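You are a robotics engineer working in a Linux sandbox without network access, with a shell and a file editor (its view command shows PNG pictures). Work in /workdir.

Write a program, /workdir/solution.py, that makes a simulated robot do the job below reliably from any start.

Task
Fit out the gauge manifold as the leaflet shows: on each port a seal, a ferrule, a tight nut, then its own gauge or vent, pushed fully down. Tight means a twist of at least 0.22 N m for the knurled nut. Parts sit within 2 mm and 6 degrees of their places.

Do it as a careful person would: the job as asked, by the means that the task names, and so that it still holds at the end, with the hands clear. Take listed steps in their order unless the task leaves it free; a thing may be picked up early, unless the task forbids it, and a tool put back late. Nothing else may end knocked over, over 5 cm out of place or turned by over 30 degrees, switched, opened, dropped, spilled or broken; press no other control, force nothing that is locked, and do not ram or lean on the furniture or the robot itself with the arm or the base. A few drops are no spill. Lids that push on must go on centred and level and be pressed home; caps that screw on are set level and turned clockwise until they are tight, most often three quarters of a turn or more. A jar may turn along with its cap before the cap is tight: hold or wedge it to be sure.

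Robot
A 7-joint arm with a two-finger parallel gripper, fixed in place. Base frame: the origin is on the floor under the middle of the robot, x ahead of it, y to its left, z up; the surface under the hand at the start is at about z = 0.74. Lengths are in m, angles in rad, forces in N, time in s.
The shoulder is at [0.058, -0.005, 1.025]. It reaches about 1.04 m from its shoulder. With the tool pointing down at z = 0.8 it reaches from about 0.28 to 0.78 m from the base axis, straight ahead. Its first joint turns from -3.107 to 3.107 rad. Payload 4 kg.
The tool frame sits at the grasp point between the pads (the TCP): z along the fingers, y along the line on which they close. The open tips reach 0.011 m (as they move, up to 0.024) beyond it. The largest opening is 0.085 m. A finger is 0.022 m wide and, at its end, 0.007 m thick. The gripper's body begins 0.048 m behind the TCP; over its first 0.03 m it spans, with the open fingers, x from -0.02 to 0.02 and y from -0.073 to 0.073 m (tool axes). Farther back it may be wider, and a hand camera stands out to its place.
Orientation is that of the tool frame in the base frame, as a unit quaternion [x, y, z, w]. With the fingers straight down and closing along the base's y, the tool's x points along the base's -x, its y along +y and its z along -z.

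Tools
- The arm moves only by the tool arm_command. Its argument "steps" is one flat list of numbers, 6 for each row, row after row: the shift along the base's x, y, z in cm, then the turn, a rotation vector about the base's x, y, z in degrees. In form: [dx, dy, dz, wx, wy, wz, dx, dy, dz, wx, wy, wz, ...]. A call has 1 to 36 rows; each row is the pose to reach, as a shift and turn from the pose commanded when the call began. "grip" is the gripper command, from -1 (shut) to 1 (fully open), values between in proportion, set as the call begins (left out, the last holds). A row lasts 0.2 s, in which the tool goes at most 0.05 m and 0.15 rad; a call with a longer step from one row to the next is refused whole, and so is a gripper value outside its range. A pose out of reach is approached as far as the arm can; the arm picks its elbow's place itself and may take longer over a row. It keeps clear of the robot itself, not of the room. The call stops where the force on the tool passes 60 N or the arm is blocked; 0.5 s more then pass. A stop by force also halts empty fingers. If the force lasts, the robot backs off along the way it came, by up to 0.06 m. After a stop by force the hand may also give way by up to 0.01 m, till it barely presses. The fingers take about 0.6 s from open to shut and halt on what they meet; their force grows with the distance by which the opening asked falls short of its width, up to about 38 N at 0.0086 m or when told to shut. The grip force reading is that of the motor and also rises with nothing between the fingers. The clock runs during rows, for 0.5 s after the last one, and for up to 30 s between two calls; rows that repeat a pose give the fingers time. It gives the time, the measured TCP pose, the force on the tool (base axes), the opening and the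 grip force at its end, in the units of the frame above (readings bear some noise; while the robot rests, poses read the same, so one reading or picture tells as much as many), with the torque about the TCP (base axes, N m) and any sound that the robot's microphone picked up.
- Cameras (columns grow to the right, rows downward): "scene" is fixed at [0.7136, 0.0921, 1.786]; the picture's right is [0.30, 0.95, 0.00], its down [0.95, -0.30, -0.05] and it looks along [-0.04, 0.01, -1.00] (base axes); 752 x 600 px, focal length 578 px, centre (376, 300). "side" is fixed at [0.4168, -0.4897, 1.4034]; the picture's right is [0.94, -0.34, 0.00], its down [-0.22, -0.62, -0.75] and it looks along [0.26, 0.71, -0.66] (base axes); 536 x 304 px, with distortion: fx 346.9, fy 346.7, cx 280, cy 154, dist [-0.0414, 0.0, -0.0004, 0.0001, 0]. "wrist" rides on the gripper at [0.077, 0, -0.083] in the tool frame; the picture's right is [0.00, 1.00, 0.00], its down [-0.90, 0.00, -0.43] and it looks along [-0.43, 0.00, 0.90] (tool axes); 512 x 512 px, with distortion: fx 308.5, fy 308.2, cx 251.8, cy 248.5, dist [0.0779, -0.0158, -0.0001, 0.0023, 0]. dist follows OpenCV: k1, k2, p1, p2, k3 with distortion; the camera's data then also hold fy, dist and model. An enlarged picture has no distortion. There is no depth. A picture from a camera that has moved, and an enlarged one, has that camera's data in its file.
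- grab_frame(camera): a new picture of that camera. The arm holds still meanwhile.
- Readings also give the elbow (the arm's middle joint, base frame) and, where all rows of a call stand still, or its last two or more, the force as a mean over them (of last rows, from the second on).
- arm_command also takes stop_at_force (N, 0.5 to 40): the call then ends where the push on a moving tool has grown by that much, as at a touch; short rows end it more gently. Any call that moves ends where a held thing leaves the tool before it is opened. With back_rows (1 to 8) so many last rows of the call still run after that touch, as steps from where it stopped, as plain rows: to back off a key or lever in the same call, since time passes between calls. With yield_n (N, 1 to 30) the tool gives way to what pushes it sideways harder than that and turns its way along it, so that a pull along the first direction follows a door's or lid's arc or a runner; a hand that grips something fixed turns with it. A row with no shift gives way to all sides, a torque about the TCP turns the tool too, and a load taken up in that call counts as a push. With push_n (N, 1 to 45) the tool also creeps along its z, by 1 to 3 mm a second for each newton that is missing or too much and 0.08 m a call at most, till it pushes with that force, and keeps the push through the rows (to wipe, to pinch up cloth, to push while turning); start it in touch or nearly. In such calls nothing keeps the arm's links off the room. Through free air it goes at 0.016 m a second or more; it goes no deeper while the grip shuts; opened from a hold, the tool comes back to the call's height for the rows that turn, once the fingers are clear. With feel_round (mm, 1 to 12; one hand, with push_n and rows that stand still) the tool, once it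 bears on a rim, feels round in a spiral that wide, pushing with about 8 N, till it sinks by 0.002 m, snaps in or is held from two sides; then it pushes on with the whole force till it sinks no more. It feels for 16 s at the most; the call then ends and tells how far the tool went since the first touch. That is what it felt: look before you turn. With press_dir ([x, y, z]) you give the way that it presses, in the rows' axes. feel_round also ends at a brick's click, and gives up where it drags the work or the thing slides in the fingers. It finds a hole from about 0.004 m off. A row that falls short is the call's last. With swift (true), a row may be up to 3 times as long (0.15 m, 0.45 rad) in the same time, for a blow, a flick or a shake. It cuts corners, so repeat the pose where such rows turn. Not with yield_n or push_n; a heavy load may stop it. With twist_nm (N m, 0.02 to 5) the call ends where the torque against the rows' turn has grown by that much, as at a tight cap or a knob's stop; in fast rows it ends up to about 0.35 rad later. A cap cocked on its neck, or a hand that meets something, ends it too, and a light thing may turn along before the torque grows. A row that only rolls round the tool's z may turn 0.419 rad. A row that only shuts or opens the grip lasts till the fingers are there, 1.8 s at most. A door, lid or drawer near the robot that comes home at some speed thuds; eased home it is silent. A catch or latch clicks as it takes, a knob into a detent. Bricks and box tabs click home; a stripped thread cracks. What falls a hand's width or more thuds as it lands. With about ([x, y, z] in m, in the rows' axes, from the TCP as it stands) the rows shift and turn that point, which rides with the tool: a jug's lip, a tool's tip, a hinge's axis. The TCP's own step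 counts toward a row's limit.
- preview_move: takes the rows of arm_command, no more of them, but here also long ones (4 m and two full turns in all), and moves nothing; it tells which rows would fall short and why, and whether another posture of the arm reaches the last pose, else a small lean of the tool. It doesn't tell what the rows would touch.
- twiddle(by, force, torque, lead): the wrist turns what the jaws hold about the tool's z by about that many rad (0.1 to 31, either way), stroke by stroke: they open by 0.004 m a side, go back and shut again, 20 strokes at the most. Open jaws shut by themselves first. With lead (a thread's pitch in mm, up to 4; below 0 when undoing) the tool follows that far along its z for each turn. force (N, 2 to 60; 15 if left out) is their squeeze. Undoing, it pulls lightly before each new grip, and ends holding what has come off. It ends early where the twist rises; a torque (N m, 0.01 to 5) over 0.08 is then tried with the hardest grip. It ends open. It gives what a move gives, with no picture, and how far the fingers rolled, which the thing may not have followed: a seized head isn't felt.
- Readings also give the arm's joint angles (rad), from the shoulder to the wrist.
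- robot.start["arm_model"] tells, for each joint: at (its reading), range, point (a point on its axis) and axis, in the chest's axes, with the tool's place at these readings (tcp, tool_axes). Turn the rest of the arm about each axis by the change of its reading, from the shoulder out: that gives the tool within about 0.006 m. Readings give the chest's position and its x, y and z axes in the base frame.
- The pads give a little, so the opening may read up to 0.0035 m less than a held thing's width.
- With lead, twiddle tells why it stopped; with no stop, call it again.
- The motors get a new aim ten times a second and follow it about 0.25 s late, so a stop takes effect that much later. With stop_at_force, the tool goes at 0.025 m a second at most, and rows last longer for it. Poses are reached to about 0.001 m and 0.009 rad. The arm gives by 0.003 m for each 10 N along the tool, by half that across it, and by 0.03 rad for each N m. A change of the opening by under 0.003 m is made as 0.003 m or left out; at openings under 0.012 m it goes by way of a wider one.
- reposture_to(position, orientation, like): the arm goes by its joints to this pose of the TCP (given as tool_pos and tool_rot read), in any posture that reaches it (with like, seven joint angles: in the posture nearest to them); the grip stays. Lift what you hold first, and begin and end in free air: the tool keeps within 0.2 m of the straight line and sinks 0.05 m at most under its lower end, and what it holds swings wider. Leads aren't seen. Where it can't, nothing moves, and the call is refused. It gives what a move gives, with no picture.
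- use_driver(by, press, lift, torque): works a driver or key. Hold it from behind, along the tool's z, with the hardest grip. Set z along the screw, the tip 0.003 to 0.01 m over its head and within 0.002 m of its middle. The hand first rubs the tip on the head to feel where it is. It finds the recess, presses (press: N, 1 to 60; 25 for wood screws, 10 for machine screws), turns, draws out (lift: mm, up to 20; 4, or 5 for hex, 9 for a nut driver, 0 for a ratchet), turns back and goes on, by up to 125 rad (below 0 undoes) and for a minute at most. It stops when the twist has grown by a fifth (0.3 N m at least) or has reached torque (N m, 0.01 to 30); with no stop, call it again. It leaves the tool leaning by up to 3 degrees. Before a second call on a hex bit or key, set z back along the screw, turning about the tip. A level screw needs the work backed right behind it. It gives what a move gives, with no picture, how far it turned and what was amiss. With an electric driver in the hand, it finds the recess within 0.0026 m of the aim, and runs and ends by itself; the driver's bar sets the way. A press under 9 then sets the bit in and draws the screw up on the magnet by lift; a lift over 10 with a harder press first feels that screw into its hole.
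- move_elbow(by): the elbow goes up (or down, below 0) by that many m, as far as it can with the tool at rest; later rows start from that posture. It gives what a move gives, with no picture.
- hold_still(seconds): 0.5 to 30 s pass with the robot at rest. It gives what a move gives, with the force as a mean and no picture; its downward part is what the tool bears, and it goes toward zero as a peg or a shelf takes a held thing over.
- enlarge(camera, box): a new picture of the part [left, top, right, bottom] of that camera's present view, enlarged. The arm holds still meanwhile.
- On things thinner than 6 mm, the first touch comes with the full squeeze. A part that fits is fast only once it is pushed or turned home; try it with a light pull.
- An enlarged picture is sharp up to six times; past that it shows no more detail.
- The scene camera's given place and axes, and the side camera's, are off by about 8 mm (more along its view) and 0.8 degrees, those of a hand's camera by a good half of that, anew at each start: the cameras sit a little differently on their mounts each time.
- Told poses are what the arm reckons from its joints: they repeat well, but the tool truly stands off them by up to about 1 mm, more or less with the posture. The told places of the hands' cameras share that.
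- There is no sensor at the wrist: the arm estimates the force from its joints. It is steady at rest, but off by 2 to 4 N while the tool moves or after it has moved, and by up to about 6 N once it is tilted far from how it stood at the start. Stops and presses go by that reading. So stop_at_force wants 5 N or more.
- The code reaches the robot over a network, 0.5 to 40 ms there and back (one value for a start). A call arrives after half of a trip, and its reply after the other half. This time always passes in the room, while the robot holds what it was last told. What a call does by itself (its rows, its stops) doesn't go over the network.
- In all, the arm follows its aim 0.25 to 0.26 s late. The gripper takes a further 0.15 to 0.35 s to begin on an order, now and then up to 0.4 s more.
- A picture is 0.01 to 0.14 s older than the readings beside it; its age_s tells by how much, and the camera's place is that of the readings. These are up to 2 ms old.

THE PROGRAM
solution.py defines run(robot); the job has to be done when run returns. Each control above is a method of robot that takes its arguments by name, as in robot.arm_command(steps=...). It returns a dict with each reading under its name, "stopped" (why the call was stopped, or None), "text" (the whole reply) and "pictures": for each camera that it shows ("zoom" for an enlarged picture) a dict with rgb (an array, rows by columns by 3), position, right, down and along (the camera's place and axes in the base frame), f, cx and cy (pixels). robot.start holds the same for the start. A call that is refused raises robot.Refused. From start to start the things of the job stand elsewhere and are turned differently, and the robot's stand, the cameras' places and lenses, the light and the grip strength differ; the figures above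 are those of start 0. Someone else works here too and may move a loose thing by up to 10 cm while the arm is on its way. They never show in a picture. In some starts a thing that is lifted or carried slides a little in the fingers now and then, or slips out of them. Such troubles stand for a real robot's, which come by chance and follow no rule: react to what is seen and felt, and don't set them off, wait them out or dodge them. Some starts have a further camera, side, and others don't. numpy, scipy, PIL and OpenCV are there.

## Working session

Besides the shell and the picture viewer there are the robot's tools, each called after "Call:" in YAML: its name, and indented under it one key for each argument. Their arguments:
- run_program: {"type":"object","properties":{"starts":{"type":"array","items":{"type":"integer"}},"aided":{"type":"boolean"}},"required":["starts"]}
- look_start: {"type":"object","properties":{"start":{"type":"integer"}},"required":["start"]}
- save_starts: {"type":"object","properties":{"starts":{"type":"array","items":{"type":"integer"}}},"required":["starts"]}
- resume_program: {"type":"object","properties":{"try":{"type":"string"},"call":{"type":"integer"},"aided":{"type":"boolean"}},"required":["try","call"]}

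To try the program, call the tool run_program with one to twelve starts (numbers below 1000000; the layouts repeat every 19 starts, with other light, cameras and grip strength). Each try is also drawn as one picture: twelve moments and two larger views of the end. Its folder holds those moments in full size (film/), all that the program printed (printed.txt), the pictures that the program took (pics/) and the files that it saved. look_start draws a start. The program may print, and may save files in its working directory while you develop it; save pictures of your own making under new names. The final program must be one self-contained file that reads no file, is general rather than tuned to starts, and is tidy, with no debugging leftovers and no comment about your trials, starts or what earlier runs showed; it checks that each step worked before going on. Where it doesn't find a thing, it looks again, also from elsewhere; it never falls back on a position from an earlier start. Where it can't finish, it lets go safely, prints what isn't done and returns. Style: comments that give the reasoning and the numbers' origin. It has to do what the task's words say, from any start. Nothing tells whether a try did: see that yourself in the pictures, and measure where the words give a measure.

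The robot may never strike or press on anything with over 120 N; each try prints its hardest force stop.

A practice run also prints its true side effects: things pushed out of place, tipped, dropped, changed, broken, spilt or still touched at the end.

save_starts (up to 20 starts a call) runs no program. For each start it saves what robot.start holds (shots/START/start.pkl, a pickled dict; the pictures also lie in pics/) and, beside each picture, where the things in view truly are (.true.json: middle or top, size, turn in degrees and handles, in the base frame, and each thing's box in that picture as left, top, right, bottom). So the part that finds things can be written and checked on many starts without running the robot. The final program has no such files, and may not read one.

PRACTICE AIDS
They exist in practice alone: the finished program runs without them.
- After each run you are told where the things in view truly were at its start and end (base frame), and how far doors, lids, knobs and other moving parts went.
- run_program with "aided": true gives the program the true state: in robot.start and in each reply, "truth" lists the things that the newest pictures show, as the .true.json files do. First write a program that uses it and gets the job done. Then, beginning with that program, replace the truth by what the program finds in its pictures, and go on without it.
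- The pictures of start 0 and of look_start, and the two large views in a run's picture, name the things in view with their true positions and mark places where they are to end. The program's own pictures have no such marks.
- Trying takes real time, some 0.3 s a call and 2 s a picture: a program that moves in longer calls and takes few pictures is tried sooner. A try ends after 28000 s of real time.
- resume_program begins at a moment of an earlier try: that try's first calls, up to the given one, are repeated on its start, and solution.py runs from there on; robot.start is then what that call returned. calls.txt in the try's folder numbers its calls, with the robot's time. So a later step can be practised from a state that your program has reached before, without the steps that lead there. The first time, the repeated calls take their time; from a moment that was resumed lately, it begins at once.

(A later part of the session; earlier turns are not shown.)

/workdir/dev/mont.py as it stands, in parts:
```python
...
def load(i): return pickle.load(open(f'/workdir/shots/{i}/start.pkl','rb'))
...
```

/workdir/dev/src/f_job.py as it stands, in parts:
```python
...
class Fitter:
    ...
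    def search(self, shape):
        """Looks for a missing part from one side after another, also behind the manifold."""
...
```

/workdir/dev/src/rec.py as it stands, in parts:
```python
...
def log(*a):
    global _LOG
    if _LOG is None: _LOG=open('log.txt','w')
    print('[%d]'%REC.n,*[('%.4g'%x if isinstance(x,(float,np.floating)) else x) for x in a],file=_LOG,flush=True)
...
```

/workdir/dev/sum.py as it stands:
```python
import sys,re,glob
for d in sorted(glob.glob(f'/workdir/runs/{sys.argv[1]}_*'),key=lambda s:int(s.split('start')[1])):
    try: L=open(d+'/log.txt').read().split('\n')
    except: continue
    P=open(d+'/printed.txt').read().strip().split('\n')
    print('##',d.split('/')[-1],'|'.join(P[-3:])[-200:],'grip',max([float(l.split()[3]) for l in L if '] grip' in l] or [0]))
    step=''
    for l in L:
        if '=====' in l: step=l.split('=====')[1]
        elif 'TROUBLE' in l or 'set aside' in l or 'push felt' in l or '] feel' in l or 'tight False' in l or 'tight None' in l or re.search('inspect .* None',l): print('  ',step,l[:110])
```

Call:
run_program:
  starts: [1,2,3,5,6,10,12,18]
  aided: true

```text
start 1: the program ran to its end; ended at 1011 s after 500 calls; force stops 0; side effects: none; picture: runs/029_start1/film.png
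truly, at the start (base frame, m): rubber seal middle [0.644, -0.123, 0.757], turned -124.0 degrees; brass ferrule middle [0.633, 0.076, 0.745], turned -145.0 degrees; thermal gauge middle [0.671, 0.284, 0.794], turned 43.0 degrees; rubber seal middle [0.678, -0.073, 0.757], turned -124.0 degrees; brass ferrule middle [0.687, 0.142, 0.745], turned -100.0 degrees; thermocouple gauge middle [0.766, 0.567, 0.793], turned 91.0 degrees; rubber seal middle [0.595, -0.089, 0.757], turned -124.0 degrees; brass ferrule middle [0.452, 0.607, 0.745], turned 88.0 degrees; cold cathode gauge middle [0.625, 0.462, 0.795], turned -105.0 degrees; rubber seal middle [0.629, -0.039, 0.757], turned -124.0 degrees; brass ferrule middle [0.418, 0.119, 0.745], turned -125.0 degrees; vent fitting middle [0.402, 0.415, 0.786], turned 146.0 degrees; knurled nut middle [0.474, 0.449, 0.749], turned -63.0 degrees; knurled nut middle [0.496, 0.269, 0.749], turned -69.0 degrees; knurled nut middle [0.459, -0.074, 0.749], turned -170.0 degrees; knurled nut middle [0.423, 0.013, 0.749], turned 77.0 degrees
truly, at the end (base frame, m): brass ferrule middle [0.585, 0.14, 0.817], turned -138.0 degrees; thermal gauge middle [0.585, 0.38, 0.85], turned 39.0 degrees; brass ferrule middle [0.585, 0.22, 0.817], turned -53.0 degrees; thermocouple gauge middle [0.585, 0.3, 0.849], turned 79.0 degrees; brass ferrule middle [0.585, 0.3, 0.817], turned 87.0 degrees; cold cathode gauge middle [0.585, 0.22, 0.851], turned -106.0 degrees; brass ferrule middle [0.585, 0.38, 0.818], turned -125.0 degrees; vent fitting middle [0.585, 0.14, 0.842], turned 147.0 degrees; knurled nut middle [0.585, 0.22, 0.817], turned -108.0 degrees; knurled nut middle [0.585, 0.14, 0.817], turned -38.0 degrees; knurled nut middle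 [0.585, 0.3, 0.817], turned 145.0 degrees; knurled nut middle [0.585, 0.38, 0.82], turned -149.0 degrees; leaflet middle [0.853, 0.21, 0.873], turned -98.0 degrees; gauge holder middle [0.595, 0.56, 0.754], turned -90.0 degrees
calls 500 wall 1411

start 2: the program ran to its end; ended at 1022 s after 505 calls; force stops 0; side effects: none; picture: runs/029_start2/film.png
truly, at the start (base frame, m): rubber seal middle [0.702, -0.128, 0.757], turned -98.0 degrees; brass ferrule middle [0.422, 0.264, 0.745], turned 147.0 degrees; thermal gauge middle [0.691, 0.646, 0.794], turned 3.0 degrees; rubber seal middle [0.711, -0.069, 0.757], turned -98.0 degrees; brass ferrule middle [0.572, -0.065, 0.745], turned 161.0 degrees; thermocouple gauge middle [0.518, 0.265, 0.793], turned 33.0 degrees; rubber seal middle [0.643, -0.12, 0.757], turned -98.0 degrees; brass ferrule middle [0.468, 0.203, 0.745], turned 25.0 degrees; cold cathode gauge middle [0.809, 0.632, 0.795], turned 105.0 degrees; rubber seal middle [0.651, -0.06, 0.757], turned -98.0 degrees; brass ferrule middle [0.553, 0.412, 0.745], turned 172.0 degrees; vent fitting middle [0.542, 0.216, 0.754], turned 111.0 degrees; knurled nut middle [0.58, 0.026, 0.749], turned 101.0 degrees; knurled nut middle [0.726, 0.014, 0.749], turned 23.0 degrees; knurled nut middle [0.495, 0.12, 0.749], turned 173.0 degrees; knurled nut middle [0.542, -0.195, 0.749], turned 93.0 degrees
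truly, at the end (base frame, m): brass ferrule middle [0.635, 0.25, 0.817], turned 147.0 degrees; thermal gauge middle [0.635, 0.33, 0.85], turned 39.0 degrees; brass ferrule middle [0.635, 0.17, 0.818], turned 165.0 degrees; thermocouple gauge middle [0.635, 0.25, 0.849], turned 26.0 degrees; brass ferrule middle [0.635, 0.33, 0.817], turned 35.0 degrees; cold cathode gauge middle [0.635, 0.17, 0.851], turned 125.0 degrees; rubber seal middle [0.635, 0.09, 0.81], turned -99.0 degrees; brass ferrule middle [0.635, 0.09, 0.817], turned 171.0 degrees; vent fitting middle [0.542, 0.216, 0.754], turned 111.0 degrees; knurled nut middle [0.635, 0.17, 0.818], turned 177.0 degrees; knurled nut middle [0.635, 0.25, 0.817], turned 14.0 degrees; knurled nut middle [0.635, 0.09, 0.817], turned 132.0 degrees; knurled nut middle [0.635, 0.33, 0.817], turned 122.0 degrees; leaflet middle [0.881, 0.272, 0.873], turned -89.0 degrees; seal board middle [0.677, -0.094, 0.747], turned -98.0 degrees; gauge holder middle [0.645, 0.51, 0.754], turned -90.0 degrees
Not done on port 1 from the end cap: vent fitting
calls 505 wall 1376

start 3: the program ran to its end; ended at 929 s after 466 calls; force stops 0; side effects: none; picture: runs/029_start3/film.png
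truly, at the start (base frame, m): rubber seal middle [0.357, -0.568, 0.757], turned -114.0 degrees; brass ferrule middle [0.44, -0.596, 0.745], turned -49.0 degrees; thermal gauge middle [0.844, -0.1, 0.794], turned 40.0 degrees; rubber seal middle [0.381, -0.514, 0.757], turned -114.0 degrees; brass ferrule middle [0.663, -0.26, 0.745], turned -14.0 degrees; thermocouple gauge middle [0.506, -0.257, 0.793], turned -128.0 degrees; rubber seal middle [0.302, -0.544, 0.757], turned -114.0 degrees; brass ferrule middle [0.503, -0.17, 0.745], turned 84.0 degrees; cold cathode gauge middle [0.614, -0.118, 0.795], turned -138.0 degrees; rubber seal middle [0.326, -0.489, 0.757], turned -114.0 degrees; brass ferrule middle [0.677, 0.014, 0.745], turned 135.0 degrees; vent fitting middle [0.6, -0.395, 0.786], turned -26.0 degrees; knurled nut middle [0.475, -0.321, 0.749], turned 120.0 degrees; knurled nut middle [0.403, -0.253, 0.749], turned -31.0 degrees; knurled nut middle [0.344, -0.369, 0.749], turned 110.0 degrees; knurled nut middle [0.256, -0.398, 0.749], turned -4.0 degrees
truly, at the end (base frame, m): brass ferrule middle [0.499, -0.4, 0.817], turned -19.0 degrees; thermal gauge middle [0.612, -0.286, 0.85], turned 21.0 degrees; brass ferrule middle [0.612, -0.286, 0.817], turned -54.0 degrees; thermocouple gauge middle [0.555, -0.343, 0.849], turned -133.0 degrees; brass ferrule middle [0.555, -0.343, 0.817], turned 99.0 degrees; cold cathode gauge middle [0.499, -0.4, 0.851], turned -138.0 degrees; brass ferrule middle [0.442, -0.456, 0.817], turned 115.0 degrees; vent fitting middle [0.442, -0.456, 0.842], turned -22.0 degrees; knurled nut middle [0.612, -0.286, 0.817], turned 118.0 degrees; knurled nut middle [0.555, -0.343, 0.817], turned -11.0 degrees;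 knurled nut middle [0.442, -0.456, 0.817], turned 158.0 degrees; knurled nut middle [0.499, -0.399, 0.817], turned 31.0 degrees; gauge holder middle [0.746, -0.166, 0.754], turned -135.0 degrees; leaflet middle [0.671, -0.588, 0.873], turned -141.0 degrees
calls 466 wall 1341

start 5: the program ran to its end; ended at 997 s after 504 calls; force stops 0; side effects: none; picture: runs/029_start5/film.png
truly, at the start (base frame, m): rubber seal middle [0.684, -0.02, 0.757], turned -67.0 degrees; brass ferrule middle [0.518, 0.404, 0.745], turned -134.0 degrees; thermal gauge middle [0.5, 0.313, 0.794], turned -74.0 degrees; rubber seal middle [0.661, 0.035, 0.757], turned -67.0 degrees; brass ferrule middle [0.674, 0.223, 0.745], turned -33.0 degrees; thermocouple gauge middle [0.731, 0.253, 0.793], turned -19.0 degrees; rubber seal middle [0.629, -0.044, 0.757], turned -67.0 degrees; brass ferrule middle [0.61, 0.686, 0.745], turned 123.0 degrees; cold cathode gauge middle [0.484, 0.513, 0.795], turned -116.0 degrees; rubber seal middle [0.605, 0.011, 0.757], turned -67.0 degrees; brass ferrule middle [0.755, 0.587, 0.745], turned -171.0 degrees; vent fitting middle [0.421, 0.324, 0.786], turned 111.0 degrees; knurled nut middle [0.686, 0.116, 0.749], turned -146.0 degrees; knurled nut middle [0.517, -0.073, 0.749], turned 29.0 degrees; knurled nut middle [0.477, 0.194, 0.749], turned -145.0 degrees; knurled nut middle [0.692, -0.133, 0.749], turned 149.0 degrees
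truly, at the end (base frame, m): brass ferrule middle [0.635, 0.14, 0.817], turned -144.0 degrees; thermal gauge middle [0.635, 0.38, 0.85], turned -75.0 degrees; thermocouple gauge middle [0.635, 0.3, 0.849], turned 1.0 degrees; brass ferrule middle [0.635, 0.22, 0.817], turned 135.0 degrees; cold cathode gauge middle [0.635, 0.22, 0.851], turned -148.0 degrees; brass ferrule middle [0.635, 0.38, 0.817], turned 157.0 degrees; vent fitting middle [0.635, 0.14, 0.842], turned 109.0 degrees; knurled nut middle [0.635, 0.38, 0.817], turned -35.0 degrees; knurled nut middle [0.635, 0.22, 0.817], turned 32.0 degrees; knurled nut middle [0.635, 0.14, 0.817], turned -126.0 degrees; knurled nut middle [0.635, 0.3, 0.817], turned 180.0 degrees; leaflet middle [0.877, 0.263, 0.873], turned -90.0 degrees; gauge holder middle [0.645, 0.56, 0.754], turned -90.0 degrees; seal board middle [0.645, -0.004, 0.747], turned -67.0 degrees
calls 504 wall 1332

start 6: the program ran to its end; ended at 1185 s after 593 calls; force stops 0; side effects: none; picture: runs/029_start6/film.png
truly, at the start (base frame, m): rubber seal middle [0.689, -0.144, 0.757], turned -88.0 degrees; brass ferrule middle [0.441, 0.326, 0.745], turned -93.0 degrees; thermal gauge middle [0.497, 0.139, 0.794], turned -160.0 degrees; rubber seal middle [0.687, -0.084, 0.757], turned -88.0 degrees; brass ferrule middle [0.529, 0.355, 0.745], turned 4.0 degrees; thermocouple gauge middle [0.457, 0.38, 0.793], turned 127.0 degrees; rubber seal middle [0.629, -0.146, 0.757], turned -88.0 degrees; brass ferrule middle [0.583, 0.217, 0.745], turned 151.0 degrees; cold cathode gauge middle [0.832, 0.526, 0.795], turned 167.0 degrees; rubber seal middle [0.627, -0.086, 0.757], turned -88.0 degrees; brass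 ferrule middle [0.724, 0.374, 0.745], turned 67.0 degrees; vent fitting middle [0.479, 0.223, 0.786], turned -152.0 degrees; knurled nut middle [0.725, 0.162, 0.749], turned -108.0 degrees; knurled nut middle [0.526, -0.117, 0.749], turned 66.0 degrees; knurled nut middle [0.581, 0.033, 0.749], turned -144.0 degrees; knurled nut middle [0.673, -0.013, 0.749], turned 13.0 degrees
truly, at the end (base frame, m): rubber seal middle [0.635, 0.33, 0.81], turned -68.0 degrees; brass ferrule middle [0.635, 0.33, 0.817], turned -144.0 degrees; thermal gauge middle [0.635, 0.33, 0.85], turned -158.0 degrees; rubber seal middle [0.635, 0.17, 0.81], turned -87.0 degrees; brass ferrule middle [0.635, 0.09, 0.817], turned 4.0 degrees; thermocouple gauge middle [0.635, 0.25, 0.849], turned 97.0 degrees; rubber seal middle [0.635, 0.25, 0.81], turned -81.0 degrees; brass ferrule middle [0.635, 0.25, 0.817], turned 152.0 degrees; cold cathode gauge middle [0.635, 0.17, 0.851], turned 148.0 degrees; rubber seal middle [0.635, 0.09, 0.81], turned -97.0 degrees; brass ferrule middle [0.635, 0.17, 0.817], turned 67.0 degrees; vent fitting middle [0.635, 0.09, 0.842], turned -149.0 degrees; knurled nut middle [0.635, 0.09, 0.817], turned -119.0 degrees; knurled nut middle [0.635, 0.25, 0.817], turned 65.0 degrees; knurled nut middle [0.635, 0.17, 0.817], turned -163.0 degrees; knurled nut middle [0.635, 0.33, 0.817], turned 41.0 degrees
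calls 593 wall 1657

start 10: the program ran to its end; ended at 955 s after 530 calls; force stops 0; side effects: none; picture: runs/029_start10/film.png
truly, at the start (base frame, m): rubber seal middle [0.674, -0.267, 0.757], turned -77.0 degrees; brass ferrule middle [0.53, 0.326, 0.745], turned 81.0 degrees; thermal gauge middle [0.758, 0.216, 0.794], turned 149.0 degrees; rubber seal middle [0.66, -0.209, 0.757], turned -77.0 degrees; brass ferrule middle [0.596, 0.065, 0.745], turned 21.0 degrees; thermocouple gauge middle [0.476, 0.046, 0.793], turned 165.0 degrees; rubber seal middle [0.616, -0.281, 0.757], turned -77.0 degrees; brass ferrule middle [0.77, 0.057, 0.745], turned -173.0 degrees; cold cathode gauge middle [0.56, 0.138, 0.795], turned 76.0 degrees; rubber seal middle [0.602, -0.223, 0.757], turned -77.0 degrees; brass ferrule middle [0.821, 0.427, 0.745], turned -154.0 degrees; vent fitting middle [0.821, 0.364, 0.786], turned 72.0 degrees; knurled nut middle [0.548, -0.07, 0.749], turned 34.0 degrees; knurled nut middle [0.582, 0.238, 0.749], turned -29.0 degrees; knurled nut middle [0.805, -0.32, 0.749], turned 141.0 degrees; knurled nut middle [0.497, -0.186, 0.749], turned 109.0 degrees
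truly, at the end (base frame, m): rubber seal middle [0.685, 0.1, 0.81], turned -82.0 degrees; brass ferrule middle [0.685, 0.1, 0.817], turned 81.0 degrees; thermal gauge middle [0.758, 0.216, 0.794], turned 149.0 degrees; rubber seal middle [0.685, -0.06, 0.81], turned -82.0 degrees; brass ferrule middle [0.685, 0.02, 0.817], turned 30.0 degrees; thermocouple gauge middle [0.476, 0.046, 0.793], turned 165.0 degrees; rubber seal middle [0.685, 0.183, 0.814], turned -47.0 degrees; brass ferrule middle [0.685, -0.06, 0.817], turned -172.0 degrees; cold cathode gauge middle [0.685, 0.02, 0.851], turned 54.0 degrees; rubber seal middle [0.685, 0.02, 0.81], turned 137.0 degrees; brass ferrule middle [0.821, 0.427, 0.745], turned -154.0 degrees; vent fitting middle [0.685, -0.06, 0.842], turned 83.0 degrees; knurled nut middle [0.685, -0.06, 0.817], turned 7.0 degrees; knurled nut middle [0.685, 0.1, 0.817], turned -82.0 degrees; knurled nut middle [0.805, -0.32, 0.749], turned 141.0 degrees; knurled nut middle [0.685, 0.02, 0.817], turned 160.0 degrees
Not done on port 3 from the end cap: thermocouple gauge
Not done on port 4 from the end cap: seal, ferrule, nut, tightening, thermal gauge
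calls 530 wall 1318

start 12: the program ran to its end; ended at 1167 s after 613 calls; force stops 0; side effects: none; picture: runs/029_start12/film.png
truly, at the start (base frame, m): rubber seal middle [0.729, -0.082, 0.757], turned -74.0 degrees; brass ferrule middle [0.543, 0.226, 0.745], turned -26.0 degrees; thermal gauge middle [0.398, 0.524, 0.76], turned -121.0 degrees; rubber seal middle [0.712, -0.024, 0.757], turned -74.0 degrees; brass ferrule middle [0.695, 0.172, 0.745], turned 153.0 degrees; thermocouple gauge middle [0.373, 0.459, 0.793], turned -63.0 degrees; rubber seal middle [0.671, -0.098, 0.757], turned -74.0 degrees; brass ferrule middle [0.667, 0.41, 0.745], turned 112.0 degrees; cold cathode gauge middle [0.476, 0.417, 0.765], turned -116.0 degrees; rubber seal middle [0.655, -0.04, 0.757], turned -74.0 degrees; brass ferrule middle [0.455, 0.185, 0.745], turned 35.0 degrees; vent fitting middle [0.344, 0.621, 0.754], turned -162.0 degrees; knurled nut middle [0.517, 0.043, 0.749], turned -105.0 degrees; knurled nut middle [0.411, 0.349, 0.749], turned -148.0 degrees; knurled nut middle [0.651, 0.093, 0.749], turned -177.0 degrees; knurled nut middle [0.436, -0.048, 0.749], turned -61.0 degrees
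truly, at the end (base frame, m): rubber seal middle [0.585, 0.38, 0.811], turned -70.0 degrees; brass ferrule middle [0.543, 0.226, 0.745], turned -26.0 degrees; thermal gauge middle [0.398, 0.524, 0.76], turned -121.0 degrees; rubber seal middle [0.585, 0.14, 0.81], turned -72.0 degrees; brass ferrule middle [0.585, 0.22, 0.817], turned 153.0 degrees; thermocouple gauge middle [0.585, 0.3, 0.849], turned -95.0 degrees; brass ferrule middle [0.585, 0.3, 0.817], turned 112.0 degrees; cold cathode gauge middle [0.585, 0.22, 0.851], turned -137.0 degrees; brass ferrule middle [0.585, 0.14, 0.817], turned 35.0 degrees; vent fitting middle [0.344, 0.621, 0.754], turned -162.0 degrees; knurled nut middle [0.585, 0.14, 0.817], turned -136.0 degrees; knurled nut middle [0.585, 0.22, 0.817], turned 153.0 degrees; knurled nut middle [0.651, 0.093, 0.749], turned -177.0 degrees; knurled nut middle [0.585, 0.3, 0.817], turned -31.0 degrees; leaflet middle [0.841, 0.347, 0.873], turned -91.0 degrees; seal board middle [0.692, -0.061, 0.747], turned -74.0 degrees
Not done on port 1 from the end cap: tightening, vent fitting
Not done on port 4 from the end cap: ferrule, nut, tightening, thermal gauge
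calls 613 wall 1674

start 18: the program ran to its end; ended at 1272 s after 714 calls; force stops 1, the hardest at 60 N; side effects: none; picture: runs/029_start18/film.png
truly, at the start (base frame, m): rubber seal middle [0.701, -0.187, 0.757], turned -102.0 degrees; brass ferrule middle [0.516, 0.282, 0.745], turned 55.0 degrees; thermal gauge middle [0.877, 0.398, 0.794], turned 172.0 degrees; rubber seal middle [0.713, -0.129, 0.757], turned -102.0 degrees; brass ferrule middle [0.473, 0.198, 0.745], turned 87.0 degrees; thermocouple gauge middle [0.717, 0.548, 0.793], turned -31.0 degrees; rubber seal middle [0.642, -0.175, 0.757], turned -102.0 degrees; brass ferrule middle [0.484, 0.392, 0.745], turned 139.0 degrees; cold cathode gauge middle [0.564, 0.197, 0.795], turned -106.0 degrees; rubber seal middle [0.655, -0.117, 0.757], turned -102.0 degrees; brass ferrule middle [0.805, 0.418, 0.745], turned 121.0 degrees; vent fitting middle [0.722, 0.137, 0.786], turned -58.0 degrees; knurled nut middle [0.579, 0.106, 0.749], turned 151.0 degrees; knurled nut middle [0.791, -0.284, 0.749], turned 143.0 degrees; knurled nut middle [0.567, -0.133, 0.749], turned 129.0 degrees; knurled nut middle [0.507, 0.058, 0.749], turned 46.0 degrees
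truly, at the end (base frame, m): 
Not done on port 3 from the end cap: seal, ferrule, nut, tightening, thermocouple gauge
Not done on port 4 from the end cap: seal, ferrule, nut, tightening, thermal gauge
calls 714 wall 1608
```

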